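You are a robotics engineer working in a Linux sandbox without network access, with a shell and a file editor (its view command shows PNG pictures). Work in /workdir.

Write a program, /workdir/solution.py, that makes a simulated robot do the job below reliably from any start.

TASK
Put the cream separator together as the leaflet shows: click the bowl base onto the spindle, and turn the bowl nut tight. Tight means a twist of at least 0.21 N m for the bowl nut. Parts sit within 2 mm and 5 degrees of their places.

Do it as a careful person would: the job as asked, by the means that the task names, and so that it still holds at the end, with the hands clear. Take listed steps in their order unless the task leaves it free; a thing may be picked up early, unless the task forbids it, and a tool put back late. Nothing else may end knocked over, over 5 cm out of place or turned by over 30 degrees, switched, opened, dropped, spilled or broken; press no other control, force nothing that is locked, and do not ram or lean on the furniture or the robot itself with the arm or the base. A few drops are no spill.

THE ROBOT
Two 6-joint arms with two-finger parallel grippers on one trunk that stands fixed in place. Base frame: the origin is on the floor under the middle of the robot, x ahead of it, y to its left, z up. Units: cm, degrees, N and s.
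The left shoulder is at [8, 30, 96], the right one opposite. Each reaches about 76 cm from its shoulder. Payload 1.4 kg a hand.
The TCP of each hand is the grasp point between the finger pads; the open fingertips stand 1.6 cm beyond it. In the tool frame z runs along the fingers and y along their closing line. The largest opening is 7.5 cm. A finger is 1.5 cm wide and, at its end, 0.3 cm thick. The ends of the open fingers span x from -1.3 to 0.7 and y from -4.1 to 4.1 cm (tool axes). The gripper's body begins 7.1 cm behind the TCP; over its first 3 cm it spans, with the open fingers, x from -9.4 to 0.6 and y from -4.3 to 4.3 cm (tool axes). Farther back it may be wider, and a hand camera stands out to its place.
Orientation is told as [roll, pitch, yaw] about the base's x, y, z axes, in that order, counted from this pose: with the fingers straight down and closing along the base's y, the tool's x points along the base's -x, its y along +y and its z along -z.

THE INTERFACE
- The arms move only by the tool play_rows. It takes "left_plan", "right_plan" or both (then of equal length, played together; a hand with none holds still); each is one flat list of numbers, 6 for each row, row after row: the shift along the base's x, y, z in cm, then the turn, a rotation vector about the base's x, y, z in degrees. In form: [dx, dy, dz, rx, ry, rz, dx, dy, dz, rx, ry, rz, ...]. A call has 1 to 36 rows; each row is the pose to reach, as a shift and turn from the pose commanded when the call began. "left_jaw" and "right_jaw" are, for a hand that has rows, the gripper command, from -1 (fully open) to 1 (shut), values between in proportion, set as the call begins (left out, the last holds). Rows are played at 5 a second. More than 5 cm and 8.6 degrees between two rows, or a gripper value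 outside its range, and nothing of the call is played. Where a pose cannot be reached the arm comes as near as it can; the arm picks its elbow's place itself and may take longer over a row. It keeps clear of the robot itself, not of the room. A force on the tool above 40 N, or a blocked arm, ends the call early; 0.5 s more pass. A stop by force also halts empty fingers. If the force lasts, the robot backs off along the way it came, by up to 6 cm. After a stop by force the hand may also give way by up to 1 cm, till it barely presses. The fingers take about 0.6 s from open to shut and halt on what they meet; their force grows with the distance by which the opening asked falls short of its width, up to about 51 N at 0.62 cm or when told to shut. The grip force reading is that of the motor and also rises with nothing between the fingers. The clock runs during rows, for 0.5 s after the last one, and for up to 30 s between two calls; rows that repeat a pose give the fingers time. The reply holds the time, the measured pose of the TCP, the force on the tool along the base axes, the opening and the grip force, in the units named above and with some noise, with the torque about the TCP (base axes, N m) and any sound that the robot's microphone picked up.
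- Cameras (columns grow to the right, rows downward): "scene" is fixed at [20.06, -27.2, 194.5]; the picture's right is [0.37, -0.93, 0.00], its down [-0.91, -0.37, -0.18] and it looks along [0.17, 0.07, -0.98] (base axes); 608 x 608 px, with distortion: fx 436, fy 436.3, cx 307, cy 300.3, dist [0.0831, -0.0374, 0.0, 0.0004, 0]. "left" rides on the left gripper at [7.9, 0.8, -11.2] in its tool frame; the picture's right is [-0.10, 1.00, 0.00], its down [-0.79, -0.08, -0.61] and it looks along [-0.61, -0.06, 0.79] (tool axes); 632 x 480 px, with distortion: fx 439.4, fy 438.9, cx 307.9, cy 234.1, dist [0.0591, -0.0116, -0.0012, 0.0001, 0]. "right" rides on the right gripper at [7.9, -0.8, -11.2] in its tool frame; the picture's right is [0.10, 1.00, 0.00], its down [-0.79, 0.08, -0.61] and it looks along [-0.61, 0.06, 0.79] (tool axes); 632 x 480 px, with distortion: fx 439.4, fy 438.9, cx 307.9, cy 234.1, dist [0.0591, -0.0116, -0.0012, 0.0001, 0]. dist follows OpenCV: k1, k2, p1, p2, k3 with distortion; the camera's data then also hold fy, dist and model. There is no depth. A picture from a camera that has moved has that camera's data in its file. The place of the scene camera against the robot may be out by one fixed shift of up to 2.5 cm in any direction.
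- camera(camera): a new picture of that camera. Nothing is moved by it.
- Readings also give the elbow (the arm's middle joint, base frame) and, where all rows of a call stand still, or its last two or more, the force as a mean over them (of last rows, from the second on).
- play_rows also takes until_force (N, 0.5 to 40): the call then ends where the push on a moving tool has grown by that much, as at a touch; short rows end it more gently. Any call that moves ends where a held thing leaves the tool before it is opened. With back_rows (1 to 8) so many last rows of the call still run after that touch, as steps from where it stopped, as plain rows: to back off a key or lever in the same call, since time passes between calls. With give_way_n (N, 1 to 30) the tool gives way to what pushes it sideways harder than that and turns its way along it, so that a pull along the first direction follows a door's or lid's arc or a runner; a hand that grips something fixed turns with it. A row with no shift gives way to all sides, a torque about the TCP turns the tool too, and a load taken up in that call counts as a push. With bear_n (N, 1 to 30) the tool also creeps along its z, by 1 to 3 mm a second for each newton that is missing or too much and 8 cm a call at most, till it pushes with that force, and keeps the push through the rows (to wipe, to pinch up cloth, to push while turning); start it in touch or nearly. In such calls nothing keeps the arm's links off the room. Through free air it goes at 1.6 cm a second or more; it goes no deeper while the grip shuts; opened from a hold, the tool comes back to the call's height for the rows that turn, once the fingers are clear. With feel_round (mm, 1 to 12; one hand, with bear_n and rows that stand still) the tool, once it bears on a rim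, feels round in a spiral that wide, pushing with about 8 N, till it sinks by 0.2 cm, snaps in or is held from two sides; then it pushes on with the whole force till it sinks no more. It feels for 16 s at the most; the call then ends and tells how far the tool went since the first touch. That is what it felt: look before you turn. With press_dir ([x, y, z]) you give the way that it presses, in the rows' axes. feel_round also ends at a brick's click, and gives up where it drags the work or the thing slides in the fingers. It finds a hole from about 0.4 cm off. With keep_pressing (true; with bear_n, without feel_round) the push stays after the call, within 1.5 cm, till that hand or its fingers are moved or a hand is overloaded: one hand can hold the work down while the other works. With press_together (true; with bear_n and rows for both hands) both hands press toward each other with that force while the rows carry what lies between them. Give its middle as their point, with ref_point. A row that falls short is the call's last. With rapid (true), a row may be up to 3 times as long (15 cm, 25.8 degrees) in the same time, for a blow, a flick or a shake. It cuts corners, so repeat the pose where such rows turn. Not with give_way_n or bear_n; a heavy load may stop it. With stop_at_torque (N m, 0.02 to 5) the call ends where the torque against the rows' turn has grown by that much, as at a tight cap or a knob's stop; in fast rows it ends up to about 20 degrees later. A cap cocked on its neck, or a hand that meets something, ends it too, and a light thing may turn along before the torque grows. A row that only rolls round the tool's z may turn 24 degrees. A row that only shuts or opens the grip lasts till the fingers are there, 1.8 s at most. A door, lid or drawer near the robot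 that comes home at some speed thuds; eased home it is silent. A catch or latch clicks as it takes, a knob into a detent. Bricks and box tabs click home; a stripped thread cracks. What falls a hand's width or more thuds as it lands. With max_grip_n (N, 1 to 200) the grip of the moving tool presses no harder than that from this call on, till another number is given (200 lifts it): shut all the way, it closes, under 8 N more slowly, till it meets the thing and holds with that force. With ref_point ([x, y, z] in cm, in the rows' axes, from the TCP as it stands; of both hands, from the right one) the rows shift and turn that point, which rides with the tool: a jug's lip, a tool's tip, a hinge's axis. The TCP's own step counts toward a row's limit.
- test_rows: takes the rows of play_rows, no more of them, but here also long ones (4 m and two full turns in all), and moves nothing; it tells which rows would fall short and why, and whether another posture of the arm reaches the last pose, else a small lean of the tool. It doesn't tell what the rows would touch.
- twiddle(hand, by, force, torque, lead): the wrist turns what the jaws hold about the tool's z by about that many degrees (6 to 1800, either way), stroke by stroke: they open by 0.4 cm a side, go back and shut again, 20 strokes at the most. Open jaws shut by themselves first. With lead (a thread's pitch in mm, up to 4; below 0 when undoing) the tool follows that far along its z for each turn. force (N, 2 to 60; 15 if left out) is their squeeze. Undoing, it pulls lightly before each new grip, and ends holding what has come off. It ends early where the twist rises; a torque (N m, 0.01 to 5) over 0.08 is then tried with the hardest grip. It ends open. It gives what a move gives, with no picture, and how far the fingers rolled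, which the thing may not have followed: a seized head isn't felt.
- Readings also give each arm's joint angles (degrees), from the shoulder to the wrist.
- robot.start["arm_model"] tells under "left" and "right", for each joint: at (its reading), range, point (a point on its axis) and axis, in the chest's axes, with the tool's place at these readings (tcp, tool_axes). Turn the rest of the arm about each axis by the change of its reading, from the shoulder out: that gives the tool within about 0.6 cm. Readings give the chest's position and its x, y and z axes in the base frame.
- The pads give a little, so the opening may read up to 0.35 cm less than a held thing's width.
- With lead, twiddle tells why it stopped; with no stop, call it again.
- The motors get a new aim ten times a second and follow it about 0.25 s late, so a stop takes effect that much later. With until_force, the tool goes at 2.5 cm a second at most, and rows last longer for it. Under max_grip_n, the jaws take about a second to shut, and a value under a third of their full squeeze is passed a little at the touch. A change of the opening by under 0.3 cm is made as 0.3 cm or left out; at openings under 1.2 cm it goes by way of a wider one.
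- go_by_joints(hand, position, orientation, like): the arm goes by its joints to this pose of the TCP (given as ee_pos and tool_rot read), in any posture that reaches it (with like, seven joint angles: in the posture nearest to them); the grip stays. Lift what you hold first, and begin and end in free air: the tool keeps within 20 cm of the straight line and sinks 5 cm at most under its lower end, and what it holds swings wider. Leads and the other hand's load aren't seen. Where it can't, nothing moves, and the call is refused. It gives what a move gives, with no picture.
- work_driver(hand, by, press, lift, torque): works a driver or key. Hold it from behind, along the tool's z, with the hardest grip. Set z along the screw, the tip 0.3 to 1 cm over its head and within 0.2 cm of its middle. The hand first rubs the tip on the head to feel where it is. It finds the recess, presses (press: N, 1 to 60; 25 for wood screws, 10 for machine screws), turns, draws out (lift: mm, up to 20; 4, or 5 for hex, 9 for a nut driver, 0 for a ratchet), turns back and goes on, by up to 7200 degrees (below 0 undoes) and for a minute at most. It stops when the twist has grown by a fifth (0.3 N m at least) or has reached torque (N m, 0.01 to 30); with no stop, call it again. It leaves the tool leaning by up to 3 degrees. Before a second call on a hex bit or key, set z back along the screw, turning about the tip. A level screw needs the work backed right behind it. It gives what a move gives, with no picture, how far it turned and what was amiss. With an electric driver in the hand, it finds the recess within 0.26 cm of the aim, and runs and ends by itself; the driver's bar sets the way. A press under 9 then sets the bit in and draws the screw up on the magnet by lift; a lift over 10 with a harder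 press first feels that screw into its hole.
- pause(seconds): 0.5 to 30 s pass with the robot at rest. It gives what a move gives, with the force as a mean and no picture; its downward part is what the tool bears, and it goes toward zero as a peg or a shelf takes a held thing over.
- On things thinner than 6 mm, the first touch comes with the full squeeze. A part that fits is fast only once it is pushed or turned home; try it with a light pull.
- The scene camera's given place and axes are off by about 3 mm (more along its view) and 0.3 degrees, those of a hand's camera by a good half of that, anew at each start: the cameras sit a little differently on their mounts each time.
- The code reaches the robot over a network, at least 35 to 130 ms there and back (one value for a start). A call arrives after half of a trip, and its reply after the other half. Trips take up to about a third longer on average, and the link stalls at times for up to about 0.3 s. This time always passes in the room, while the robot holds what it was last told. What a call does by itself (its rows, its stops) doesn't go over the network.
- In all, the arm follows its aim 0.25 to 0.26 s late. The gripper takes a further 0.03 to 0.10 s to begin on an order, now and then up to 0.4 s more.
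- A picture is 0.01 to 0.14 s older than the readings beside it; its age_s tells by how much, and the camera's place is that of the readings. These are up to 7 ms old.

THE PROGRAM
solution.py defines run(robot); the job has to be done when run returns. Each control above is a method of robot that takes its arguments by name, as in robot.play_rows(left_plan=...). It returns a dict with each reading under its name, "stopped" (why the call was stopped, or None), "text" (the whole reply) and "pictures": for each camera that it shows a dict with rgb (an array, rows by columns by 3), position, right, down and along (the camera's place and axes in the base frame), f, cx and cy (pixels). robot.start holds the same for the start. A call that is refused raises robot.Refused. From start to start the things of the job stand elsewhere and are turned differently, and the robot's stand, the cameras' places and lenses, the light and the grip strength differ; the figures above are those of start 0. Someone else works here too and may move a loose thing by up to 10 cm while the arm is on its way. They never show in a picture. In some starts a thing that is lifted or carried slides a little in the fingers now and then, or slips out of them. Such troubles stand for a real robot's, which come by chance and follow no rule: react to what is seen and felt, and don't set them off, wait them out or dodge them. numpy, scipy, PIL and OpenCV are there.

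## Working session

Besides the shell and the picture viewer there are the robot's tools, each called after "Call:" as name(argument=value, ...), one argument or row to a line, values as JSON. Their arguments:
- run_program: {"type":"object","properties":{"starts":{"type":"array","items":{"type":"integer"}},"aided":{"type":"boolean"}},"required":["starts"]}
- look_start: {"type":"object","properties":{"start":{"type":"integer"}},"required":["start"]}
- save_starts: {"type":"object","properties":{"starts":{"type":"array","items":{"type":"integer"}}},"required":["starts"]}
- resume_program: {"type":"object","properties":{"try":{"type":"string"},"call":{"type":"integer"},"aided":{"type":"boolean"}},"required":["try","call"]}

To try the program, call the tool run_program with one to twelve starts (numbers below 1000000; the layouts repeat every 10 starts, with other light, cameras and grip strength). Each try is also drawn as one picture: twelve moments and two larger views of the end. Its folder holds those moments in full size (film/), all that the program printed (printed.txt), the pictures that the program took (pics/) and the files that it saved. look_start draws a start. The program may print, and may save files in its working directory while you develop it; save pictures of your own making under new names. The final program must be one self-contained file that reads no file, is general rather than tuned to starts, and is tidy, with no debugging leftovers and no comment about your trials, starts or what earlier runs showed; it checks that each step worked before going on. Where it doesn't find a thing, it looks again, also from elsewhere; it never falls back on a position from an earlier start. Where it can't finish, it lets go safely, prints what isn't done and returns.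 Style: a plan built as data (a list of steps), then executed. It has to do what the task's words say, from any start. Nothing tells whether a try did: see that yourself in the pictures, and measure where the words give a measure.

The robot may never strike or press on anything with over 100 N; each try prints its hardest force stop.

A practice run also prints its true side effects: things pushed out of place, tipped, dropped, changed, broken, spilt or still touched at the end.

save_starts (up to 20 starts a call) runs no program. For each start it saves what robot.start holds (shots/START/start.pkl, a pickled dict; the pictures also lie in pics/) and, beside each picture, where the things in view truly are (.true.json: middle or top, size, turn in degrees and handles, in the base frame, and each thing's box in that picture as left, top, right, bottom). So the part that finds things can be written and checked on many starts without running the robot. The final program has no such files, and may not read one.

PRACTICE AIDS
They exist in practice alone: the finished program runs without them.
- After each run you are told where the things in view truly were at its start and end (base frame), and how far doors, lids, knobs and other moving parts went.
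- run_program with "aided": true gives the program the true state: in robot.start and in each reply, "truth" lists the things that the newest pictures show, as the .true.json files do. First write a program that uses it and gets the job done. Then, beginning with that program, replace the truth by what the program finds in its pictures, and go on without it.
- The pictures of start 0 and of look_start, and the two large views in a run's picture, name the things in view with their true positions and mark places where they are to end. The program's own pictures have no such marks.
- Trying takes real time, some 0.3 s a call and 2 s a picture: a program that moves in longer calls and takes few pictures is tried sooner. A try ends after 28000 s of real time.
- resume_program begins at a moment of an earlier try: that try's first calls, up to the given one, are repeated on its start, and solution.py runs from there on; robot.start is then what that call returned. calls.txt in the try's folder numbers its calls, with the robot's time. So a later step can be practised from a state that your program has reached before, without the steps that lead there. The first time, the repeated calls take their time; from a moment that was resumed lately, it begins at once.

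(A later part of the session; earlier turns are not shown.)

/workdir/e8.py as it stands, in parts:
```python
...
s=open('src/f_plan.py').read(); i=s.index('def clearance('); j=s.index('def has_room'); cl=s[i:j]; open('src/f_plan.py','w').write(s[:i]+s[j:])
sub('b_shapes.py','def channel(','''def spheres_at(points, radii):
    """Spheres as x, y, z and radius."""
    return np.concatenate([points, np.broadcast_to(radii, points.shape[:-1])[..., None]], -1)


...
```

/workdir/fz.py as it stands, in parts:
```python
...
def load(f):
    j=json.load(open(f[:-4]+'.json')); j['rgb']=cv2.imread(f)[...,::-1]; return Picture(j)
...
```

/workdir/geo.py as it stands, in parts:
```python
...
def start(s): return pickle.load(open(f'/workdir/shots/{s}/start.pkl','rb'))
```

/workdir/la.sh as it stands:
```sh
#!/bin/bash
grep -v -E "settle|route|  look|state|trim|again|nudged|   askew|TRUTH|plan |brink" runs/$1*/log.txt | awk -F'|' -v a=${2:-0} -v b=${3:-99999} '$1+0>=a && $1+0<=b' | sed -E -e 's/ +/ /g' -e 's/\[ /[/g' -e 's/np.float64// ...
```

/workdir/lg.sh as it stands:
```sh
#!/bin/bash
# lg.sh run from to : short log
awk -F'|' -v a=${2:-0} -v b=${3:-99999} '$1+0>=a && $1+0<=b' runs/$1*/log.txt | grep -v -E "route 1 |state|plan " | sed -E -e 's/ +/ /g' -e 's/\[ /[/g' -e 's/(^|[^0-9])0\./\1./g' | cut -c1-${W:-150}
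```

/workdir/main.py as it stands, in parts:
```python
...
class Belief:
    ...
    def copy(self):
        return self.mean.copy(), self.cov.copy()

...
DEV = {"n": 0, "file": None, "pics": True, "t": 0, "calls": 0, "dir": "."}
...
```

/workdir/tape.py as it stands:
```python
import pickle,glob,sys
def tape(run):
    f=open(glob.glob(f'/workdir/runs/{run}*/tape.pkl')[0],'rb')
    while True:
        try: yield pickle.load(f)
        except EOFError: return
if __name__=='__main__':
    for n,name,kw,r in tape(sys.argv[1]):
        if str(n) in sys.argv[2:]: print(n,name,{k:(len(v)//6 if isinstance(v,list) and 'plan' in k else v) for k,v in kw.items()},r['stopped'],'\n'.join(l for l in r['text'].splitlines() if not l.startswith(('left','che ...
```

```bash
cd /workdir; grep -E "settle|LEG|STOPPED|SHORT|press|pushed" runs/035_start104/log.txt | awk -F'|' '$1+0<430' | sed -E -e 's/ +/ /g' -e 's/\[ /[/g' -e 's/(^|[^0-9])0\./\1./g' | cut -c1-130 | awk '/settle/{l=$0; next} {if(l)print l; l=""; print}' | head -70
```

```text
24|p11 LEG bowl base right 30 0 swing -2.69 1.59 to [57.92 -12.73 82.24] elbow 130.23 56.78
47|p15 settle [-. .06 .06] err [-.19 .57 -1. .84 -.34 -.08] bias [.09 -1.07 .21 -1.28 .04 .01]
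51|p17 press 20 [-.1 .1 .11 -.19 -.04 .11] [-1.3, -.4, -.3]
52|p17 press 28 [-.05 -.13 -.04 -.2 .26 -.05] [-2.2, -.3, .9]
55|p18 LEG bowl seal right 55 1 swing -35.48 1.64 to [57.92 -12.78 82.98] elbow 136.9 98.87
89|p26 settle [.05 .04 .04] err [-.02 -.06 .15 -.02 .08 .31] bias [-.04 -.15 .14 -.18 -.04 -.12]
94|p28 pushed 28 [.07 -.17 .17]
105|p32 settle [-.04 .06 .11] err [-.02 .24 -.32 .36 .18 -.02] bias [-.04 -.15 .14 -.18 -.04 -.12]
110|p34 STOPPED stopped in row 17 (right hand): the arm was blocked (hand on something outside); the commanded pose is now the mea
110|p34 pushed 31 [.18 .19 -.27]
112|p35 LEG milk distributor right 35 0 swing 1.76 1.66 to [57.97 -12.79 83.92] elbow 137.59 53.8
175|p42 settle [-.04 -.03 .04] err [.02 -.07 .26 -.33 .08 .19] bias [.6 -.91 -1.21 -2.89 1.31 -1.88]
181|p45 LEG cone disc right 45 0 swing .89 1.72 to [57.97 -12.81 84.37] elbow 121.59 83.13
198|p48 settle [-.08 -.18 .04] err [.25 .21 -.17 -.2 .28 -.13] bias [.48 -.86 -.52 -2.85 1.21 -1.8 ]
204|p51 LEG cone disc right 45 0 swing 3.77 1.73 to [57.97 -12.82 84.78] elbow 105.32 83.02
220|p54 settle [-.06 -.16 -.07] err [.26 .22 -.53 .34 .38 .01] bias [.44 -.87 -.16 -3.24 1.18 -1.6 ]
226|p57 LEG cone disc right 40 0 swing -20.33 1.73 to [57.97 -12.83 85.2 ] elbow 73.79 74.09
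245|p61 settle [.11 .04 -. ] err [-.02 .14 -.49 .87 .01 .17] bias [.55 -.78 -.47 -3.19 1.26 -2.2 ]
251|p64 LEG cone disc right 40 0 swing -2.23 1.73 to [57.97 -12.82 85.61] elbow 76.43 73.86
273|p68 settle [-.05 .03 -.03] err [.04 .12 -.29 .23 .26 -.1 ] bias [.51 -.87 -.38 -3.08 1.13 -1.78]
279|p71 LEG cone disc right 40 0 swing 13.84 1.74 to [57.97 -12.83 86.03] elbow 43.94 73.93
305|p74 settle [-.04 -.13 -.4 ] err [.27 .21 -1. 1. .45 -.14] bias [.25 -1.02 .8 -4.14 .78 -1.58]
311|p77 LEG cone disc right 45 0 swing 3.47 1.74 to [57.97 -12.83 86.44] elbow 52.65 83.09
349|p82 settle [.01 -.04 . ] err [.08 -.05 .14 -.19 .1 -.02] bias [.46 -.71 -.27 -3.37 1.15 -2.13]
355|p85 LEG cone disc left 40 0 swing -2.22 .46 to [41.85 -.58 76.1 ] elbow 121.05 112.74
370|p88 settle [-.08 .02 -.07] err [.01 -.16 .42 -.8 .16 .06] bias [. . . . . .]
378|p91 LEG cone disc right 40 0 swing .59 1.76 to [57.98 -12.84 86.86] elbow 116.29 74.28
398|p94 settle [-.08 -.15 -.19] err [.06 .02 -.32 .02 -.13 .27] bias [.49 -.91 -.18 -2.96 1.27 -1.92]
404|p97 LEG top disc right 40 0 swing -3.34 1.73 to [57.98 -12.84 87.28] elbow 95.25 70.57
422|p101 settle [. -.02 .02] err [. .25 -.47 .45 -.09 -.13] bias [.59 -1.01 -.24 -3.43 1.31 -1.74]
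428|p104 LEG bowl hood right 40 0 swing -.67 1.73 to [57.98 -12.84 83.5 ] elbow 134.11 67.22
```

```bash
cd /workdir; cat > t_drift.py <<'EOF'
# residual between the chain of relative rows and the measured pose, call by call
import sys,pickle,numpy as np,glob
from scipy.spatial.transform import Rotation as R
from tape import tape
np.set_printoptions(precision=2,suppress=True,linewidth=200)
run,side=sys.argv[1:3]; lo,hi=int(sys.argv[3]),int(sys.argv[4]); P=None; last=None
for n,name,kw,r in tape(run):
    p=np.array(r[side+'_ee_pos']); q=R.from_euler('xyz',r[side+'_tool_rot'],degrees=True)
    if P is None: P,Q=p.copy(),q; continue
    if name=='play_rows' and side+'_plan' in kw:
        row=np.array(kw[side+'_plan'][-6:]); P=P+row[:3]; Q=R.from_rotvec(row[3:],degrees=True)*Q
        if r['stopped']: P,Q=p.copy(),q
        d=np.r_[p-P,(q*Q.inv()).as_rotvec(degrees=True)]
        extra=[l for l in r['text'].splitlines() if not l.startswith(('left','right','chest','time'))]
        if lo<=n<=hi and (last is None or np.abs((d-last)/[.6,.6,.6,2,2,2]).max()>1 or len(sys.argv)>5): print(n,len(kw[side+'_plan'])//6,d,np.array(r[side+'_joint angles'])[[0,1,3,4,5,6]].round(),str(extra)[:150])
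        last=d
EOF
python3 t_drift.py 035_start104 right 0 480 | tail -60
```

```text
Traceback (most recent call last):
  File "/workdir/t_drift.py", line 8, in <module>
    p=np.array(r[side+'_ee_pos']); q=R.from_euler('xyz',r[side+'_tool_rot'],degrees=True)
               ~^^^^^^^^^^^^^^^^
KeyError: 'right_ee_pos'
```

```bash
cd /workdir; sed -i "s/^    p=np.array/    if side+'_ee_pos' not in r: continue\n    p=np.array/" t_drift.py; python3 t_drift.py 035_start104 right 105 135 v | cut -c1-260; python3 tape.py 035_start104 110; grep -c STOPPED runs/035*/log.txt; grep STOPPED runs/035*/log.txt | grep -v torque | cut -c1-130
```

```text
105 8 [ 0.12 -0.17  1.29  1.39 -1.02  0.08] [ 12.  37.  91.   7.  64. -25.] []
107 4 [ 0.14  0.03  1.31  1.28 -0.89 -0.05] [ 12.  38.  92.   5.  64. -25.] []
109 4 [ 0.17  0.02  1.57  1.32 -1.02 -0.03] [ 12.  39.  92.   4.  64. -25.] []
110 25 [0. 0. 0. 0. 0. 0.] [ 12.  39.  94.   0.  63. -25.] ['stops so far: 1', 'stopped in row 17 (right hand): the arm was blocked (hand on something outside); the commanded pose is now the measured one']
111 6 [-1.14 -0.69 -2.63 -2.2   4.01 -0.77] [ 12.  38.  91.  10.  64. -26.] ['stops so far: 1']
113 5 [-1.41 -0.64 -2.96 -2.07  5.29 -0.83] [ 12.  36.  89.  18.  64. -26.] ['stops so far: 1']
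114 2 [-1.42 -0.62 -2.78 -2.12  5.54 -0.69] [ 12.  36.  88.  19.  64. -26.] ['stops so far: 1']
115 9 [-1.12 -0.59 -2.02  0.56  5.4  -0.8 ] [ 17.   8. 134.   5.  88.   0.] ['stops so far: 1']
116 8 [-0.94 -0.42 -1.34  0.75  4.33 -1.12] [ 18.  13. 136.  -1.  90.   2.] ['stops so far: 1']
117 9 [-0.96 -0.45 -1.38  0.72  4.13 -1.04] [ 19.  12. 137.  -2.  91.   1.] ['stops so far: 1']
118 9 [-0.96 -0.45 -1.36  0.79  4.22 -1.01] [ 19.  11. 137.  -3.  91.   1.] ['stops so far: 1']
119 9 [-0.96 -0.5  -1.32  1.08  4.39 -0.92] [ 19.  11. 136.  -3.  91.   1.] ['stops so far: 1']
120 9 [-0.93 -0.46 -1.39  0.66  4.44 -1.04] [ 19.  11. 136.  -3.  92.   1.] ['stops so far: 1']
122 9 [-0.93 -0.5  -1.32  0.96  4.07 -0.8 ] [ 19.  11. 137.  -3.  92.   1.] ['stops so far: 1']
123 9 [-0.9  -0.42 -1.31  0.83  4.14 -0.99] [ 19.  11. 136.  -3.  92.   1.] ['stops so far: 1']
124 9 [-0.92 -0.48 -1.35  1.02  4.21 -1.01] [ 19.  11. 137.  -3.  92.   1.] ['stops so far: 1']
125 9 [-0.95 -0.49 -1.34  0.96  4.09 -0.96] [ 19.  11. 137.  -3.  92.   1.] ['stops so far: 1']
126 9 [-0.98 -0.48 -1.37  0.97  4.32 -0.81] [ 19.  11. 137.  -3.  92.   1.] ['stops so far: 1']
127 9 [-0.86 -0.53 -1.34  0.82  4.11 -1.03] [ 19.  11. 137.  -3.  92.   1.] ['stops so far: 1']
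128 9 [-0.92 -0.53 -1.29  0.94  4.11 -1.05] [ 19.  11. 137.  -3.  92.   1.] ['stops so far: 1']
129 9 [-0.93 -0.5  -1.33  0.97  4.25 -0.93] [ 19.  11. 136.  -3.  92.   1.] ['stops so far: 1']
131 9 [-0.95 -0.44 -1.3   0.89  4.06 -1.09] [ 19.  11. 137.  -3.  92.   1.] ['stops so far: 1']
132 9 [-0.92 -0.53 -1.37  0.71  4.41 -1.  ] [ 19.  11. 136.  -3.  92.   0.] ['stops so far: 1']
133 9 [-0.95 -0.5  -1.28  0.77  4.07 -1.05] [ 19.  11. 137.  -3.  92.   1.] ['stops so far: 1']
134 9 [-0.93 -0.52 -1.34  0.99  4.06 -1.08] [ 19.  11. 137.  -4.  92.   1.] ['stops so far: 1']
135 9 [-0.92 -0.49 -1.3   0.84  4.17 -1.02] [ 19.  11. 136.  -3.  92.   1.] ['stops so far: 1']
110 play_rows {'right_plan': 25} stopped in row 17 (right hand): the arm was blocked (hand on something outside); the commanded pose is now the measured one time_s: 258.4
right_ee_pos: [58.23, -12.8, 85.27]
right_tool_rot: [-2.9, -52.1, 50.7]
right_ft_force: [-1.9, 0.3, 3.1]
right_torque: [0.07, 0.01, 0.0]
right_gripper_width: 5.57
right_gripper_force: 0.1
right_joint angles: [12.2, 39.3, 0.0, 94.0, 0.2, 63.2, -25.4]
right_elbow: [24.31, -26.11, 116.39]
right joints allow a turn about the tool's z of: [140.0, -90.0]
stops so far: 1
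stopped in row 17 (right hand): the arm was blocked (hand on something outside); the commanded pose is now the measured one
runs/035_start103/log.txt:3
runs/035_start104/log.txt:1
runs/035_start105/log.txt:3
runs/035_start107/log.txt:1
runs/035_start109/log.txt:4
runs/035_start112/log.txt:0
runs/035_start113/log.txt:3
runs/035_start114/log.txt:0
runs/035_start103/log.txt:127|p42    STOPPED stopped in row 16 (right hand): the arm was blocked (hand on something outside); the 
runs/035_start103/log.txt:150|p49    STOPPED stopped in row 14 (right hand): the arm was blocked (hand on something outside); the 
runs/035_start103/log.txt:656|p150    STOPPED stopped in row 7 (right hand): the held thing left the tool; the commanded pose is n
runs/035_start104/log.txt:110|p34    STOPPED stopped in row 17 (right hand): the arm was blocked (hand on something outside); the 
runs/035_start105/log.txt:127|p40    STOPPED stopped in row 16 (right hand): the arm was blocked (hand on something outside); the 
runs/035_start105/log.txt:150|p47    STOPPED stopped in row 14 (right hand): the arm was blocked (hand on something outside); the 
runs/035_start109/log.txt:106|p33    STOPPED stopped in row 4 (right hand): the held thing left the tool; the commanded pose is no
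runs/035_start109/log.txt:304|p89    STOPPED stopped in row 17 (right hand): the held thing left the tool; the commanded pose is n
runs/035_start109/log.txt:441|p125    STOPPED stopped in row 8 (right hand): the held thing left the tool; the commanded pose is n
runs/035_start113/log.txt:642|p155    STOPPED stopped in row 8 (right hand): the held thing left the tool; the commanded pose is n
```

```bash
cd /workdir; for s in 103 104 105 107 109 112 113 114; do echo == $s; awk '/LEG bowl seal/{p=1} /LEG milk dist/{p=0} p' runs/035_start$s/log.txt | grep -E "LEG|left \[|pushed|over it|spot askew|STOPPED|TROUBLE" | sed -E -e 's/ +/ /g' -e 's/\[ /[/g' -e 's/(^|[^0-9])0\./\1./g' -e 's/np.float64//g' | cut -c1-140; done
```

```text
== 103
59|p22 LEG bowl seal right 55 1 swing -29.1 2.21 to [57.97 -13.32 82.98] elbow 143.11 96.39
97|p33 left [-.02 .01 .37] .69 [.06 -.01 .57 .53 -8.04 .04] tint .77
106|p35 over it [.13 -. 1.19]
108|p35 pushed 28 [.26 -.27 .26]
110|p36 left [.03 .01 .31] .63 [.03 -.06 .39 .21 -.1 -. ] tint .82
116|p39 spot askew bowl seal [58.07 -13.41 81.48] .51 (array([58.03, -13.51, 83.67]), (8.62358812613333), -90.9147958225047) None
125|p42 over it [.09 -.06 1.12]
127|p42 STOPPED stopped in row 16 (right hand): the arm was blocked (hand on something outside); the commanded pose is now the measured one
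127|p42 pushed 31 [.45 .12 -.36]
129|p43 left [.05 -.04 -. ] .88 [.07 -.03 -.02 .13 .63 -. ] tint .65
135|p46 spot askew bowl seal [58.12 -13.38 81.48] .54 (array([58.14, -13.44, 83.28]), (6.408906865286821), 117.90813122642693) None
148|p49 over it [-.01 .01 1.08]
150|p49 STOPPED stopped in row 14 (right hand): the arm was blocked (hand on something outside); the commanded pose is now the measured one
150|p49 pushed 34 [.11 .06 -.41]
152|p50 left [. -.03 .04] .91 [.01 -.04 .03 -.37 .08 -. ] tint 1.0
== 104
55|p18 LEG bowl seal right 55 1 swing -35.48 1.64 to [57.92 -12.78 82.98] elbow 136.9 98.87
83|p26 left [-.04 -.01 .47] .61 [-.07 -.01 .44 .22 -.08 -. ] tint .83
92|p28 over it [.02 -. 1.16]
94|p28 pushed 28 [.07 -.17 .17]
96|p29 left [-.04 -.02 .33] .62 [-.08 -.04 .39 .1 .82 -. ] tint .8
102|p32 spot askew bowl seal [57.92 -12.8 81.48] .65 (array([57.81, -12.83, 83.68]), (.8160308105932467), -17.712178325411507) None
108|p34 over it [.05 .05 1.28]
110|p34 STOPPED stopped in row 17 (right hand): the arm was blocked (hand on something outside); the commanded pose is now the measured one
110|p34 pushed 31 [.18 .19 -.27]
112|p35 left [-.02 .01 .04] .89 [-.03 .01 .06 .52 .04 -. ] tint .82
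== 105
51|p19 LEG bowl seal right 55 1 swing -38.73 1.94 to [58.07 -13.26 82.98] elbow 137.17 98.84
82|p27 left [-. -. .78] .54 [.07 .09 .61 -6.79 -.18 -.02] tint .8
95|p30 over it [-.07 -.04 1.15]
97|p30 pushed 28 [.15 -.26 -.22]
99|p31 left [. . .] .86 [-.03 .15 .53 -8.78 -2.23 .16] tint .95
105|p34 spot askew bowl seal [58.05 -13.27 81.48] .91 (array([58.04, -13.06, 83.74]), (9.058092626236254), 105.0737475957591) None
115|p37 over it [-.01 .09 1.16]
125|p40 over it [-.02 -.01 1.17]
127|p40 STOPPED stopped in row 16 (right hand): the arm was blocked (hand on something outside); the commanded pose is now the measured one
127|p40 pushed 31 [-.05 .06 -.38]
129|p41 left [-.04 .05 .43] .73 [-.11 .1 .55 -3.72 -6.86 -.24] tint .76
135|p44 spot askew bowl seal [58.1 -13.26 81.48] .55 (array([58.16, -13.22, 83.71]), (4.429251129444009), 132.37635354704238) None
148|p47 over it [.04 .01 .94]
150|p47 STOPPED stopped in row 14 (right hand): the arm was blocked (hand on something outside); the commanded pose is now the measured one
150|p47 pushed 34 [.47 .01 -.34]
152|p48 left [. .04 .05] .91 [-.05 .09 .08 .06 -.08 . ] tint .95
== 107
52|p18 LEG bowl seal right 55 1 swing -26.26 2.26 to [58.21 -13.53 82.98] elbow 138.63 98.44
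79|p26 left [.01 .03 .41] .59 [.05 .05 .4 .05 .07 . ] tint .83
92|p29 over it [-.03 .07 .88]
102|p32 over it [.05 -.02 1.12]
104|p32 pushed 28 [.19 .18 -.13]
106|p33 left [-.02 .04 .09] .86 [-.04 .04 .09 .19 .02 . ] tint .95
== 109
49|p18 LEG bowl seal right 55 1 swing -36.69 2.03 to [57.77 -13.46 82.98] elbow 140.75 98.93
77|p27 left [. .02 .43] .82 [-.02 .04 .46 -6.76 -2.93 .21] tint .89
92|p30 over it [-.02 .03 1.15]
94|p30 pushed 28 [.07 -.08 -.16]
96|p31 left [. .01 .09] .82 [-. .01 .08 .19 .19 . ] tint .92
== 112
47|p17 LEG bowl seal right 55 1 swing -37.74 1.91 to [58.26 -13.19 82.98] elbow 134.35 98.43
74|p25 left [.01 -.01 .83] .79 [.05 -.02 .64 -1.03 3.81 . ] tint .86
86|p28 over it [.01 .04 1.12]
88|p28 pushed 28 [.24 .11 -.12]
90|p29 left [-. -.01 .12] .93 [-.02 -.01 .12 -.04 -.04 . ] tint .99
== 113
53|p18 LEG bowl seal right 55 1 swing -30.48 1.63 to [58.47 -12.59 82.98] elbow 142.97 95.04
87|p26 left [.02 .01 .74] .94 [-.01 -.03 .67 1.62 -4.46 .11] tint .91
102|p29 over it [-.13 .01 1.11]
104|p29 pushed 28 [.35 .07 -.11]
106|p30 left [.01 -.05 .06] .87 [-.01 -.07 .07 .01 .27 -. ] tint .96
== 114
51|p18 LEG bowl seal right 55 1 swing -33.75 3.07 to [57.74 -14.24 82.98] elbow 137.49 99.19
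74|p25 left [-.02 .05 .45] .94 [-.03 .02 .44 -3.28 -6.97 -.24] tint 1.02
85|p28 over it [.05 .07 1.16]
90|p30 over it [.01 .04 1.1 ]
92|p30 pushed 28 [.15 .14 -.2 ]
94|p31 left [-.01 .03 .05] .85 [-.05 . .05 .23 .54 -. ] tint 1.0
```

```bash
cd /workdir; for s in 107 109 113; do echo == $s; grep -E "settle|LEG|STOPPED" runs/035_start$s/log.txt | sed -E -e 's/ +/ /g' -e 's/\[ /[/g' -e 's/(^|[^0-9])0\./\1./g' -e 's/settle.*bias/bias/' -e 's/ (right|left) .*swing.*/ \1/'| cut -c1-100 | awk '/bias/{l=$0; next} /STOPPED/{print; next} {if(l)print l, "->", $0; l=""}' | tail -n +9 | cut -c1-110| awk 'NR%2==0 || /STOP/'; done
```

```text
== 107
281|p81 bias [. -.11 .07 -.28 . . ] -> 288|p84 LEG cone disc right
325|p92 bias [-.04 -.13 -.06 -.02 -.01 .1 ] -> 334|p95 LEG cone disc right
366|p103 bias [-.1 .22 -.31 .31 -.06 .16] -> 372|p106 LEG bowl hood right
422|p120 STOPPED stopped in row 14 (right hand): the torque grew by the amount asked; the commanded 
551|p133 bias [-.28 -1.13 .33 -1.58 .26 -.16] -> 560|p137 LEG skim spout right
617|p148 bias [-.05 -.52 -.25 -.4 -.32 .6 ] -> 626|p152 LEG cream spout right
673|p162 bias [-.11 -.85 .17 -1.12 -.08 .22] -> 679|p165 LEG milk float right
735|p176 bias [.17 -.53 -.12 -.81 .67 -.06] -> 740|p178 LEG milk tank right
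== 109
235|p70 bias [.09 -.44 .27 -.32 .01 .36] -> 242|p73 LEG cone disc right
285|p84 bias [.09 -.44 .27 -.32 .01 .36] -> 292|p87 LEG cone disc right
304|p89 STOPPED stopped in row 17 (right hand): the held thing left the tool; the commanded pose is 
297|p87 bias [.17 -.04 .17 -.25 .23 .28] -> 314|p93 LEG cone disc right
338|p96 bias [.06 -.05 .35 -.41 .01 -.05] -> 344|p99 LEG cone disc left
382|p108 bias [.06 -.05 .35 -.41 .01 -.05] -> 388|p111 LEG top disc right
422|p120 bias [.08 -.48 .13 -.93 -.18 -.12] -> 431|p124 LEG bowl nut right
441|p125 STOPPED stopped in row 8 (right hand): the held thing left the tool; the commanded pose is 
436|p124 bias [.13 -.12 .1 -.19 .06 .02] -> 446|p127 LEG bowl nut right
465|p132 STOPPED stopped in row 9 (right hand): the torque grew by the amount asked; the commanded p
476|p135 bias [-.03 -.59 .52 -.75 .48 .66] -> 584|p142 LEG bowl guard right
648|p158 bias [-.25 -.75 -.11 -.78 -.32 .57] -> 653|p160 LEG skim spout right
735|p179 bias [.16 -.34 -.78 -.63 .64 .98] -> 745|p183 LEG cream spout right
789|p193 bias [.18 -.43 -.41 -.4 .56 .78] -> 796|p196 LEG float chamber right
844|p207 bias [.11 -.65 .71 -.77 .4 .82] -> 850|p210 LEG milk tank left
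891|p218 bias [.19 -1.09 -.12 -.69 1.08 .49] -> 898|p221 LEG milk tank right
== 113
267|p75 bias [.02 -.05 .05 -.12 .13 .08] -> 273|p78 LEG cone disc left
320|p90 bias [-.12 -.44 .3 -.38 . .16] -> 329|p94 LEG top disc right
370|p104 bias [.13 -.79 .26 -1.17 .27 .1 ] -> 380|p108 LEG bowl nut right
507|p122 STOPPED stopped in row 6 (right hand): the torque grew by the amount asked; the commanded p
508|p122 STOPPED stopped in row 2 (right hand): the torque grew by the amount asked; the commanded p
545|p130 bias [-.04 -1.11 .76 -2.19 .61 -.11] -> 553|p134 LEG skim spout right
622|p149 bias [-.27 -.93 .86 -1.77 .17 -.03] -> 631|p153 LEG float chamber right
642|p155 STOPPED stopped in row 8 (right hand): the held thing left the tool; the commanded pose is 
737|p194 bias [-.05 -.12 .58 -.8 .2 .19] -> 744|p197 LEG float chamber right
791|p207 bias [.02 -.22 .35 -.38 .26 .05] -> 801|p211 LEG milk tank left
904|p234 bias [.08 -.54 -.29 -1.02 .78 -.23] -> 911|p237 LEG milk tank right
```

```bash
cd /workdir; W=190 ./lg.sh 035_start103 300 322 | grep -v settle | tail -22; echo; W=190 ./lg.sh 035_start113 215 235 | grep -v settle | tail -16
```

```text
301|p86 shut [.08 -.26 -.12] 4.91 13.4
303|p86 nudged milk tank [.32 .06 . -. . . ] .46 .69
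303|p87 look right jump [-.07 .08 -.07 -.02 -.02 .07] tank68 disc66 peg36 disc64 peg46 peg67 peg48 peg86
303|p87 load .94 moved [.02 . .04 -.22 .37 .29] tilt 1.39 opening 4.91
303|p87 route 2 .12
307|p88 look right jump [. .04 .06 .03 .01 .07] dist75 base59 disc78 skim67
307|p88 load .93 moved [. -. .05 .05 .94 -.07] tilt 1.12 opening 4.91
307|p88 aim 0 .18
310|p89 look right jump [-.02 .06 .01 . . .05] dist76 base63 disc78
310|p89 load .93 moved [-.04 -. .03 .05 -.47 -.05] tilt .67 opening 4.91
310|p89 aim 1 .04
312|p90 look right jump [-.04 .03 .05 -.01 -.03 .03] dist82 crea80 seal53 base67 disc89 disc54 disc93 disc80 skim75 unit41
312|p90 load .94 moved [-.01 .01 .02 -.06 -.34 -.07] tilt 1.21 opening 4.91
312|p90 lowered [.25 -.02 .94] 1.21 [1.9, .5, .9]
315|p91 look right jump [-.01 -.06 -.02 -.02 .02 -.04] dist79 base72 disc52 disc79 disc61 disc79 disc60 skim65
315|p91 left [-.03 -.03 -.05] .88 [.01 -.03 -.07 -.76 -.3 . ] tint .72
315|p91 LEG cone disc right 50 0 swing .82 2.37 to [58.17 -13.42 86.44] elbow 36.62 87.53
316|p91 TROUBLE there is no free way for the arm 
316|p91 LEG cone disc right 55 0 swing .82 2.37 to [58.17 -13.42 86.44] elbow 50.44 94.76
317|p91 route 21 .82

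220|p63 route 3 .0
223|p64 look right jump [. .09 .05 .01 -.02 .07] dist75 base80 disc69 skim69
223|p64 load .91 moved [-. .01 -.01 -.44 .02 .39] tilt .46 opening 4.92
223|p64 aim 0 .11
225|p65 look right jump [.03 -.11 -. -.01 -.03 -.08] dist74 seal86 base56 disc82 disc77 disc86 disc82 crea69 skim59 unit56
225|p65 load .93 moved [-.01 . -. .12 -.45 -.28] tilt .47 opening 4.92
225|p65 lowered [.02 -.01 .86] .47 [-.5, .0, .4]
228|p66 look right jump [-.05 .06 -.07 -.02 .02 .06] dist78 seal53 base64 disc60 disc85 disc78 disc80 disc50 skim64 unit73
228|p66 left [-.01 -. -. ] .79 [-.01 -.01 .02 .13 .72 -. ] tint .79
228|p66 LEG cone disc right 55 0 swing .12 1.69 to [58.49 -12.62 86.44] elbow 46.6 93.89
229|p66 TROUBLE there is no free way for the arm 
229|p66 LEG cone disc left 35 0 swing .46 -3.69 to [40.84 4.39 76.1 ] elbow 139.34 118.29
234|p66 nudged cone disc [-.01 -.09 . . -. . ] .46 .78
234|p66 nudged cone disc [.12 .04 . -. . -. ] .41 .68
234|p67 look left jump [-.01 .1 .22 .02 -.14 -.03] peg87 disc77 peg23 peg85 peg82 disc67 peg47 skim56 tank76
234|p67 aim 0 .76
```

```bash
cd /workdir; W=170 ./lg.sh 035_start114 132 312 | grep -v -E "settle|trim|load \.|askew|route" | grep -E "LEG|TROUBLE|nudged|spot|FIND|NOVEL|aim|again|plan" | head -90
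```

```text
132|p42 aim 1 .07
137|p44 LEG cone disc right 40 0 swing -19.45 3.1 to [57.76 -14.26 84.78] elbow 74.19 74.31
141|p44 spot cone disc [49.99 6.28 76.09] [56.42 1.68 76.1 ] .29
141|p45 TROUBLE the cone disc is not where it was 
141|p45 FIND cone disc [49.99 6.28 74. ] True
145|p46 spot cone disc [50. 6.28 76.09] [41.86 6.26 76.1 ] .94
146|p47 FIND cone disc [41.84 6.26 76.1 ] True
148|p48 spot cone disc [41.84 6.26 76.1 ] [41.83 6.24 76.1 ] .89
149|p49 LEG cone disc right 45 0 swing 4.68 3.1 to [57.76 -14.26 84.78] elbow 105.18 83.17
155|p50 aim 0 .09
160|p50 nudged skim spout [.08 .1 . . . 3.37] .51 .74
163|p52 aim 0 .09
168|p54 LEG cone disc right 45 0 swing -25.23 3.1 to [57.77 -14.26 85.2 ] elbow 50.32 83.06
172|p55 aim 0 .15
174|p56 aim 1 .04
179|p56 again .27 .53
179|p56 spot cone disc [50.01 14.52 76.09] [49.93 22.66 76.1 ] .79
182|p58 aim 0 .14
187|p60 LEG cone disc right 45 0 swing 3.8 3.1 to [57.77 -14.26 85.61] elbow 51.0 82.98
191|p61 aim 0 .18
193|p62 aim 1 .12
199|p62 again .3 .51
199|p62 spot cone disc [41.82 22.98 76.08] False 0
202|p64 aim 0 .04
207|p66 LEG cone disc right 45 0 swing 3.81 3.1 to [57.78 -14.25 86.03] elbow 50.35 83.09
211|p66 again .54 .54
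211|p66 spot cone disc [41.77 22.91 76.08] False 0
211|p67 TROUBLE the cone disc is not where it was 
211|p67 FIND cone disc [41.77 22.91 74. ] True
215|p68 spot cone disc [41.76 22.86 76.08] [41.75 14.42 76.1 ] .82
216|p69 FIND cone disc [41.75 14.41 76.1 ] True
218|p70 spot cone disc [41.75 14.42 76.1 ] [41.73 14.43 76.1 ] .88
219|p71 LEG cone disc right 40 0 swing -1.18 3.09 to [57.77 -14.25 86.03] elbow 76.86 74.27
225|p72 aim 0 .11
230|p72 again .46 .74
233|p74 aim 0 .15
238|p76 LEG cone disc left 40 0 swing -.27 1.66 to [41.83 -1.88 76.1 ] elbow 120.64 112.28
243|p77 aim 0 .14
251|p79 TROUBLE the peg is not where it was 
255|p80 aim 0 .1
264|p82 LEG cone disc left 35 0 swing -.27 3.61 to [41.81 6.19 76.1 ] elbow 115.37 120.42
268|p83 aim 0 .05
273|p83 nudged milk tank [.2 .04 . -. -. -. ] .46 .67
276|p85 aim 0 .08
282|p87 LEG cone disc right 40 0 swing 4.59 3.1 to [57.77 -14.25 86.44] elbow 99.47 74.18
288|p88 aim 0 .12
293|p88 nudged skim spout [.2 .16 . . . -.19] .52 .77
296|p89 nudged skim spout [-.13 -.09 . . . -1.05] .53 .74
296|p90 aim 0 .06
301|p92 TROUBLE no grip takes the cone disc to its place 
301|p92 FIND cone disc [51.21 22.5 74. ] True
305|p93 spot cone disc [51.21 22.5 74. ] False 0
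307|p93 NOVEL cone disc [array([41.06, -1.7 , 74. ]), array([39.42, -18.94, 74. ]), array([42.05, -28.96, 74. ]), array([41.8 , -2.02, 76.1 ]), array([51.21, 22.5 , 74. ]
307|p93 FIND cone disc [41.06 -1.7 74. ] True
309|p94 spot cone disc [51.21 22.5 74. ] [41.82 -2.08 76.1 ] .91
310|p95 LEG cone disc right 40 0 swing 2.09 3.09 to [57.79 -14.24 86.86] elbow 116.23 74.21
```

```bash
cd /workdir; grep -E "^2[0-9]\|p[0-9]+ (cone|peg|top)" runs/035_start114/log.txt | cut -c1-100; W=170 ./lg.sh 035_start114 0 141 | grep -E "spot|nudged (cone|top)|plan cone|again|not matched" | head -40; grep -E "plan cone" runs/035_start114/log.txt | cut -c1-100
```

```text
24|p11 top disc [50.07 -1.93 76.08] -0.01 True
24|p11 peg [50.07 -1.93 73.99] -0.01 False
24|p11 cone disc [49.98 14.46 76.09] 0.0 True
24|p11 peg [50.09 14.43 74.  ] -0.0 True
24|p11 cone disc [41.9  22.94 76.1 ] -0.0 True
24|p11 peg [49.96 22.64 74.  ] -0.0 True
24|p11 cone disc [50.02  6.25 76.1 ] 0.0 True
24|p11 peg [41.91 -1.84 73.99] -0.0 True
24|p11 cone disc [50.04  6.25 76.1 ] 0.0 True
24|p11 peg [50.2  6.2 74. ] 0.0 True
24|p11 cone disc [50.1  14.43 76.1 ] -0.0 True
24|p11 peg [41.92  6.25 74.  ] -0.0 True
24|p11 cone disc [41.83 22.7  76.1 ] 0.0 True
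24|p11 peg [41.84 22.7  74.  ] 0.0 True
24|p11 cone disc [51.16 22.49 74.  ] 0.0 True
24|p11 peg [41.9  14.37 74.01] -0.0 True
5|p1 again .25 .25
5|p1 picture not matched top23 tank0 disc29 peg92 disc0 peg0 disc60 peg79 disc40 peg76 disc45 peg76 disc0 peg0 disc34 peg87 skim10 unit10
5|p1 spot top disc [49.83 .11 76.1 ] [50.18 -2.87 76.1 ] .59
5|p1 spot milk tank [63.1 28.12 74. ] [63.86 26.12 74. ] .53
5|p1 spot cone disc [49.52 24.47 76.1 ] [41.85 22.82 76.1 ] .93
5|p1 spot cone disc [41.73 .06 76.1 ] [50.12 5.64 76.1 ] .7
5|p1 spot cone disc [41.6 8.14 76.1 ] [50.1 14.23 76.1 ] .73
5|p1 nudged cone disc [.44 -1.56 . -. . . ] 0 .96
5|p1 spot cone disc [41.52 16.31 76.1 ] [51.17 22.35 74. ] .75
5|p1 spot skim spout [63.15 3.95 74. ] False 0
9|p3 nudged cone disc [.23 -.11 . . . . ] .42 .71
9|p3 spot cone disc [42.12 20.86 76.1 ] [41.71 22.48 76.1 ] .94
18|p7 nudged cone disc [-.13 .05 -. -. . -. ] .51 .76
74|p24 again .48 .56
103|p32 again .49 .7
127|p39 again .35 .59
127|p39 spot cone disc [49.98 6.26 76.09] [56.18 1.56 76.1 ] .36
141|p44 spot cone disc [49.99 6.28 76.09] [56.42 1.68 76.1 ] .29
115|p37   plan cone disc [50.01  6.24 76.1 ] 13 7 direct 1.9 [np.float64(1.9)]
137|p44   plan cone disc [49.98  6.26 76.09] 12 7 direct 1.6 [np.float64(1.6)]
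149|p49   plan cone disc [41.83  6.24 76.1 ] 13 7 direct 1.1 [np.float64(1.1)]
168|p54   plan cone disc [49.98 14.56 76.09] 9 7 direct 1.9 [np.float64(1.9)]
187|p60   plan cone disc [41.81 22.8  76.1 ] 9 6 direct 0.7 [np.float64(0.7)]
207|p66   plan cone disc [41.82 22.98 76.08] 9 7 direct 0.8 [np.float64(0.8)]
219|p71   plan cone disc [41.74 14.43 76.1 ] 13 7 direct 0.5 [np.float64(0.5)]
238|p76   plan cone disc [49.89 22.68 76.1 ] 6 7 direct None [np.float64(4.1)]
264|p82   plan cone disc [49.87 22.68 76.1 ] 6 7 direct None [np.float64(4.3)]
282|p87   plan cone disc [41.79  6.13 76.1 ] 13 7 direct 0.5 [np.float64(0.5)]
301|p92   plan cone disc [51.21 22.5  74.  ] 0 7 direct None []
301|p92   plan cone disc [51.21 22.5  74.  ] 0 13 direct None []
310|p95   plan cone disc [41.82 -2.1  76.1 ] 13 7 direct 0.5 [np.float64(0.5)]
```

```bash
cd /workdir; cat t_104.py | head -30; sed -n 1,60p mock.py; grep -n "def match" -A32 src/c_picture.py; grep -n "SURE" src/*.py | head -3
```

```text
import sys,json,main
from fz import *
from t_load import draw,sheet
F=dict(shots('031_start104')); ims=[]
import pickle
st=pickle.load(open('shots/4/start.pkl','rb'))
b=Belief(); class_=type('R',(),{'start':st}); arm=Arm(class_,'right',b)
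grip=GRIPS['cone disc']; shape=SHAPES['cone disc']
tool=grip.tool(np.zeros(3),0,45); 
for n in (334,337,339,352,386,394):
    pic=load(F[n]); pic.pose=arm.mount
    for finger in finger_points(4.96, FINGER_SECTIONS[:, 0], 2):
        for pair in zip(finger, finger[1:]): pic.cover(np.vstack(pair), 3)
    pic.pose=tool@arm.mount
    turn=np.kron(np.eye(2), tool[:3, :3]); spread = turn @ np.diag(np.square([.25, .06, .25, grip.wobble, 5, grip.wobble])) @ turn.T
    pads, across = carry(tool, np.array([0.1, 0, grip.depth])), tool[:3, 1]
    res=[]
    for dz in (0,-.3,.3,.6):
      for tilt in (0,-12,12,-26,26):
        for lean in (0,-8,8):
            g=swayed(np.eye(4),pads,[0,0,dz,lean,tilt,0]); pose,share=pic.measure(shape,g,[],pads,spread); res.append((round(share,2),step_between(np.eye(4),pose).round(2),pose))
    print(n,'nominal',res[0][:2]); res.sort(key=lambda r:-r[0])
    for r in res[:12:3]: print('   ',r[:2])
    ims.append(draw(pic,shape,res[0][2],str(n)))
sheet(ims,3)
import pickle,time,sys,copy,os
import main
from main import *
main.LAG[:]=0; main.PLAY[:]=0
DEV['pics']=False; main.dev_picture=lambda *a:None; main.dev_state=lambda *a,**k:None
WIDTH=None
class Refused(Exception): pass
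class Mock:
    Refused=Refused
    def __init__(s,st,scene):
        s.start=st; s.scene=scene; s.r=dict(st); s.t=0; s.job=None
        s.ch={h:Chain(st,h) for h in HANDS}; s.q={h:s.ch[h].home for h in HANDS}
        s.cmd={h:frame(Rotation.from_euler("xyz",st[h+"_tool_rot"],degrees=True).as_matrix()@FINGERS_DOWN,st[h+"_ee_pos"]) for h in HANDS}
    def play_rows(s,**k):
        DEV['calls']+=1
        h='left' if 'left_plan' in k else 'right'; rows=np.array(k[h+'_plan']).reshape(-1,6)
        assert len(rows)<=36
        P=nudged(s.cmd[h],rows); d=step_between(np.concatenate([s.cmd[h][None],P[:-1]]),P)
        if length(d[:,:3]).max()>5 or length(d[:,3:]).max()>8.6: raise Refused('row %s'%d.round(1))
        s.cmd[h]=P[-1]; s.t+=len(rows)/5+.7
        r=s.r=dict(s.r); r['text']='heard: snap'; r['stopped']=None
        r[h+'_ee_pos']=P[-1][:3,3].tolist(); r[h+'_tool_rot']=Rotation.from_matrix(P[-1][:3,:3]@FINGERS_DOWN).as_euler('xyz',degrees=True).tolist()
        for p in P: s.q[h]=s.ch[h].solve(p,s.q[h])[0]
        r[h+'_joint angles']=np.insert(s.q[h],2,0).tolist()
        if h+'_jaw' in k: r[h+'_gripper_width']=max((1-k[h+'_jaw'])/2*7.5, (WIDTH or GRIPS[DEV['kind']].width) if k[h+'_jaw']==1 else 0)
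        if 'stop_at_torque' in k:
            nut=s.job.world.standing('bowl nut')
            if nut:
                s.job.world.belief.mean[nut[0].cells[2]]=max(nut[0].place[2]-.3,90.7); r[h+'_torque']=[0,0,.4*(nut[0].place[2]<90.75)]
        return r
    def camera(s,camera):
        DEV['calls']+=1; s.t+=1
        return {'pictures':{camera:s.scene if camera=='scene' else s.start['pictures'][camera]}}
def study(self,picture,camera,trust=1,rough=True): return {t:.8 for t in self.outlines(picture,self.standing())}, .8
Picture.tint=lambda *a:1; World.study=study; Arm.find_fingers=lambda *a:None
Picture.measure=lambda self,shape,guess,*a:(guess,.8)
_fa=facing
main.facing=lambda p,s,pl,span=180: _fa(p,s,pl) if span==180 else 0
def spot(self,picture,part,centre,shares): part.standing=True; shares[part]=.8
World.spot=spot
_let=Job.let_go
def let_go(self,leg):
    part=leg.arm.load; _let(self,leg)
    if part.kind=='cone disc': self.world.belief.mean[part.cells[2]]=leg.site.place[2]
    if part.kind=='bowl seal': self.world.belief.mean[part.cells[2]]=leg.site.place[2]+.6
Job.let_go=let_go
_ins=Job.inspect
def inspect(self,arm,part,site):
    ok=_ins(self,arm,part,site)
    if part.kind=='bowl seal' and part.miss[2]>.3: part.miss[3]=8
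    return ok
Job.inspect=inspect
def boot(s):
    os.makedirs(f'v/m{s}',exist_ok=True); DEV.update(dir=f'v/m{s}',file=None,calls=0)
    st,out=pickle.load(open(f'runs/010_start{s}/log.pkl','rb'))
    R=Mock(st,out[0][2]['pictures']['scene']); job=R.job=Job(R); t0=time.time()
    tr={x['name']:np.array(x['centre']) for x in out[0][2]['truth']}
    _so=share_out
    def so(wanted,hits):
        G=_so(wanted,hits); off=np.append(np.median([tr[k][:2]-pl[:2] for k,pl in G if k in tr and k not in('cone disc','skim spout','cream spout','drive unit')],0),0)
192:    def match(self, members, radius, others=(), grain=8):
193-        """Slides the look of some shapes, given with their poses, over the picture by up to a radius in pixels.
194-
195-        Returns the shifts and a score of up to 1 for each.
196-        """
197-        place = members[0][1][:3, 3]
198-        shrink = self.shrink_at(place, grain)
199-        maps = self.layer(shrink)
200-        span = math.ceil(radius / shrink)
201-        shifts = np.stack(np.meshgrid(*[np.arange(-span, span + 1)] * 2), -1).reshape(-1, 2)
202-
203-        def share(pixels, planes):
204-            cells = np.round((pixels + 0.5) / shrink - 0.5).astype(int)
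205-            total, seen = np.zeros((2, 2 * span + 1, 2 * span + 1), np.float32)
206-            for (x, y), plane in zip(cells - span, planes):
207-                x0, y0 = max(x, 0), max(y, 0)
208-                x1, y1 = min(x + 2 * span + 1, maps.shape[2]), min(y + 2 * span + 1, maps.shape[1])
209-                if x0 < x1 and y0 < y1:
210-                    total[y0 - y:y1 - y, x0 - x:x1 - x] += maps[plane, y0:y1, x0:x1]
211-                    seen[y0 - y:y1 - y, x0 - x:x1 - x] += maps[-1, y0:y1, x0:x1]
212-            return (total / np.maximum(seen, 0.5 * len(cells) + 8)).ravel()
213-
214-        edges, skin, planes, about = look_of(members, others, self.eye, 2.5 * shrink / self.scale(place))
215-        edge = share(self.project(edges[:, 0]), self.ways(edges))
216-        own = plane_of(members[0][0].colour)
217-        colour = share(self.project(skin), planes) - 0.5 * share(self.project(about), [own] * len(about))
218-        return shifts * shrink, np.sqrt(np.maximum(edge, 0) * np.maximum(colour, 0))
219-
220-    def glance(self, points, planes, shrink):
221-        """The values of a layer's maps where the points show."""
222-        maps = self.layer(shrink)
223-        cells = np.round((self.project(points) + 0.5) / shrink - 0.5).astype(int)
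224-        kept = np.clip(cells, 0, np.array(maps.shape[:0:-1]) - 1)
src/c_picture.py:15:SURE = 0.3
src/c_picture.py:372:    return [hit for hit in hits if hit[0] > SURE and all(
src/c_picture.py:381:        scores = [score for score, _ in open_hits(SHAPES[kind].radius, hits[kind], given)] + [SURE] * 9
```

```bash
cd /workdir; python3 - <<'EOF'
import cv2,numpy as np
ims=[cv2.resize(cv2.imread('/workdir/runs/035_start114/dev/%03d.jpg'%n)[::-1,::-1],(632,480),interpolation=cv2.INTER_AREA) for n in (2,3)]
cv2.imwrite('/workdir/v/t.jpg',np.hstack(ims))
EOF
W=220 ./lg.sh 035_start114 0 9 | grep look; ls runs/035_start114/pics | head -8
```

```text
5|p2 look left jump [. . . . . .] top59 tank0 disc0 peg0 disc92 peg0 disc70 peg0 disc0 peg0 disc73 peg0 disc95 peg0 disc74 peg0 skim0 unit0
7|p3 look left jump [-.21 -1.44 -.18 1.65 .35 2.4 ] top86 crea76 tank36 disc54 disc66 skim70 unit67
9|p4 look left jump [.09 -.11 -.11 -.16 -.37 -.34] dist82 top88 tank48 base45 disc69 disc32 peg41 disc54 peg37 disc71 peg52 disc47 peg55 disc94 peg11 peg49 skim65 unit69
000_left.json
000_left.png
000_right.json
000_right.png
000_scene.json
000_scene.png
004_scene.json
004_scene.png
```

View /workdir/v/t.jpg

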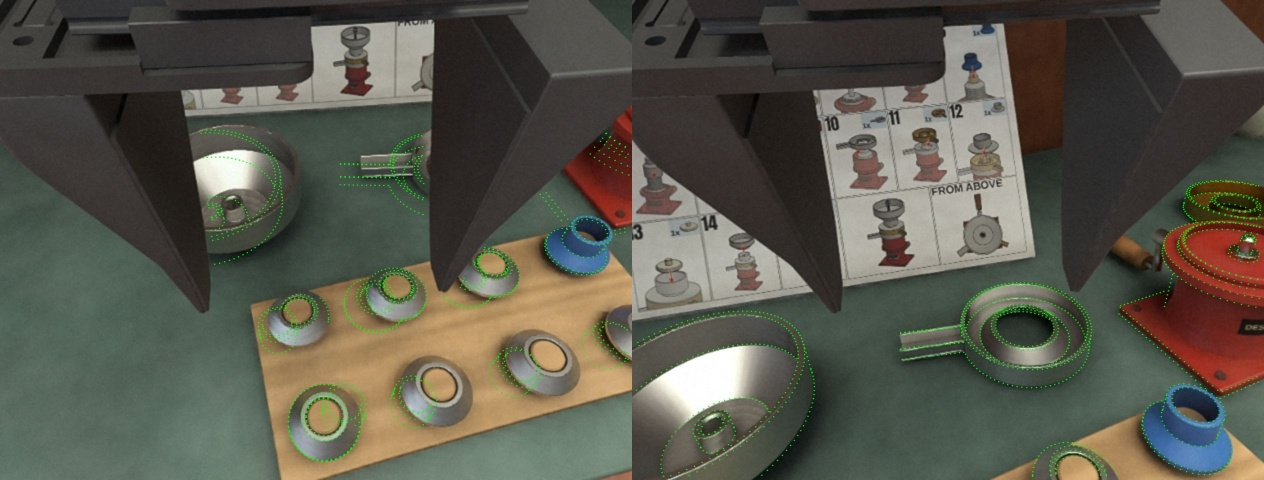

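```bash
cd /workdir; cat > replay.py <<'EOF'
# replays a dev run's recorded replies through the present code (perception only)
import sys,os,json,glob,pickle,main
from main import *
from tape import tape
class Done(Exception): pass
class Refused(Exception): pass
def start_of(run):
    d=glob.glob(f'/workdir/runs/{run}*')[0]; s=int(d.split('start')[-1])
    return pickle.load(open(f'/workdir/shots/{s}/start.pkl','rb'))
class Tape:
    Refused=Refused
    def __init__(s,run,last=10**9): s.t=tape(run); s.start=start_of(run); s.last=last
    def __getattr__(s,name):
        def call(**k):
            n,nm,kw,r=next(s.t); DEV['calls']=n
            if n>s.last or nm!=name: raise Done((n,nm,name))
            return r
        return call
EOF
ls shots; python3 - <<'EOF'
import sys; sys.path.insert(0,'/workdir')
from tape import tape
n,name,kw,r=next(tape('035_start114')); print(n,name,r.keys())
EOF
```

```text
0
1
10
11
12
13
14
15
16
17
18
19
2
3
4
5
6
7
8
9
1 play_rows dict_keys(['stopped', 'text', 'time_s', 'left_ee_pos', 'left_tool_rot', 'left_ft_force', 'left_mean force', 'left_torque', 'left_gripper_width', 'left_gripper_force', 'left_joint angles', 'left_elbow', 'right_ee_pos', 'right_tool_rot', 'right_ft_force', 'right_mean force', 'right_torque', 'right_gripper_width', 'right_gripper_force', 'right_joint angles', 'right_elbow', "right joints allow a turn about the tool's z of", 'chest position', 'chest axes', 'pictures'])
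```

Call:
save_starts(
  starts=[103,104,105,107,109,112,113,114],
)

```text
shots/103: start.pkl, pics/000_scene.true.json, pics/000_right.true.json, pics/000_left.true.json
shots/104: start.pkl, pics/000_scene.true.json, pics/000_right.true.json, pics/000_left.true.json
shots/105: start.pkl, pics/000_scene.true.json, pics/000_right.true.json, pics/000_left.true.json
shots/107: start.pkl, pics/000_scene.true.json, pics/000_right.true.json, pics/000_left.true.json
shots/109: start.pkl, pics/000_scene.true.json, pics/000_right.true.json, pics/000_left.true.json
shots/112: start.pkl, pics/000_scene.true.json, pics/000_right.true.json, pics/000_left.true.json
shots/113: start.pkl, pics/000_scene.true.json, pics/000_right.true.json, pics/000_left.true.json
shots/114: start.pkl, pics/000_scene.true.json, pics/000_right.true.json, pics/000_left.true.json
```

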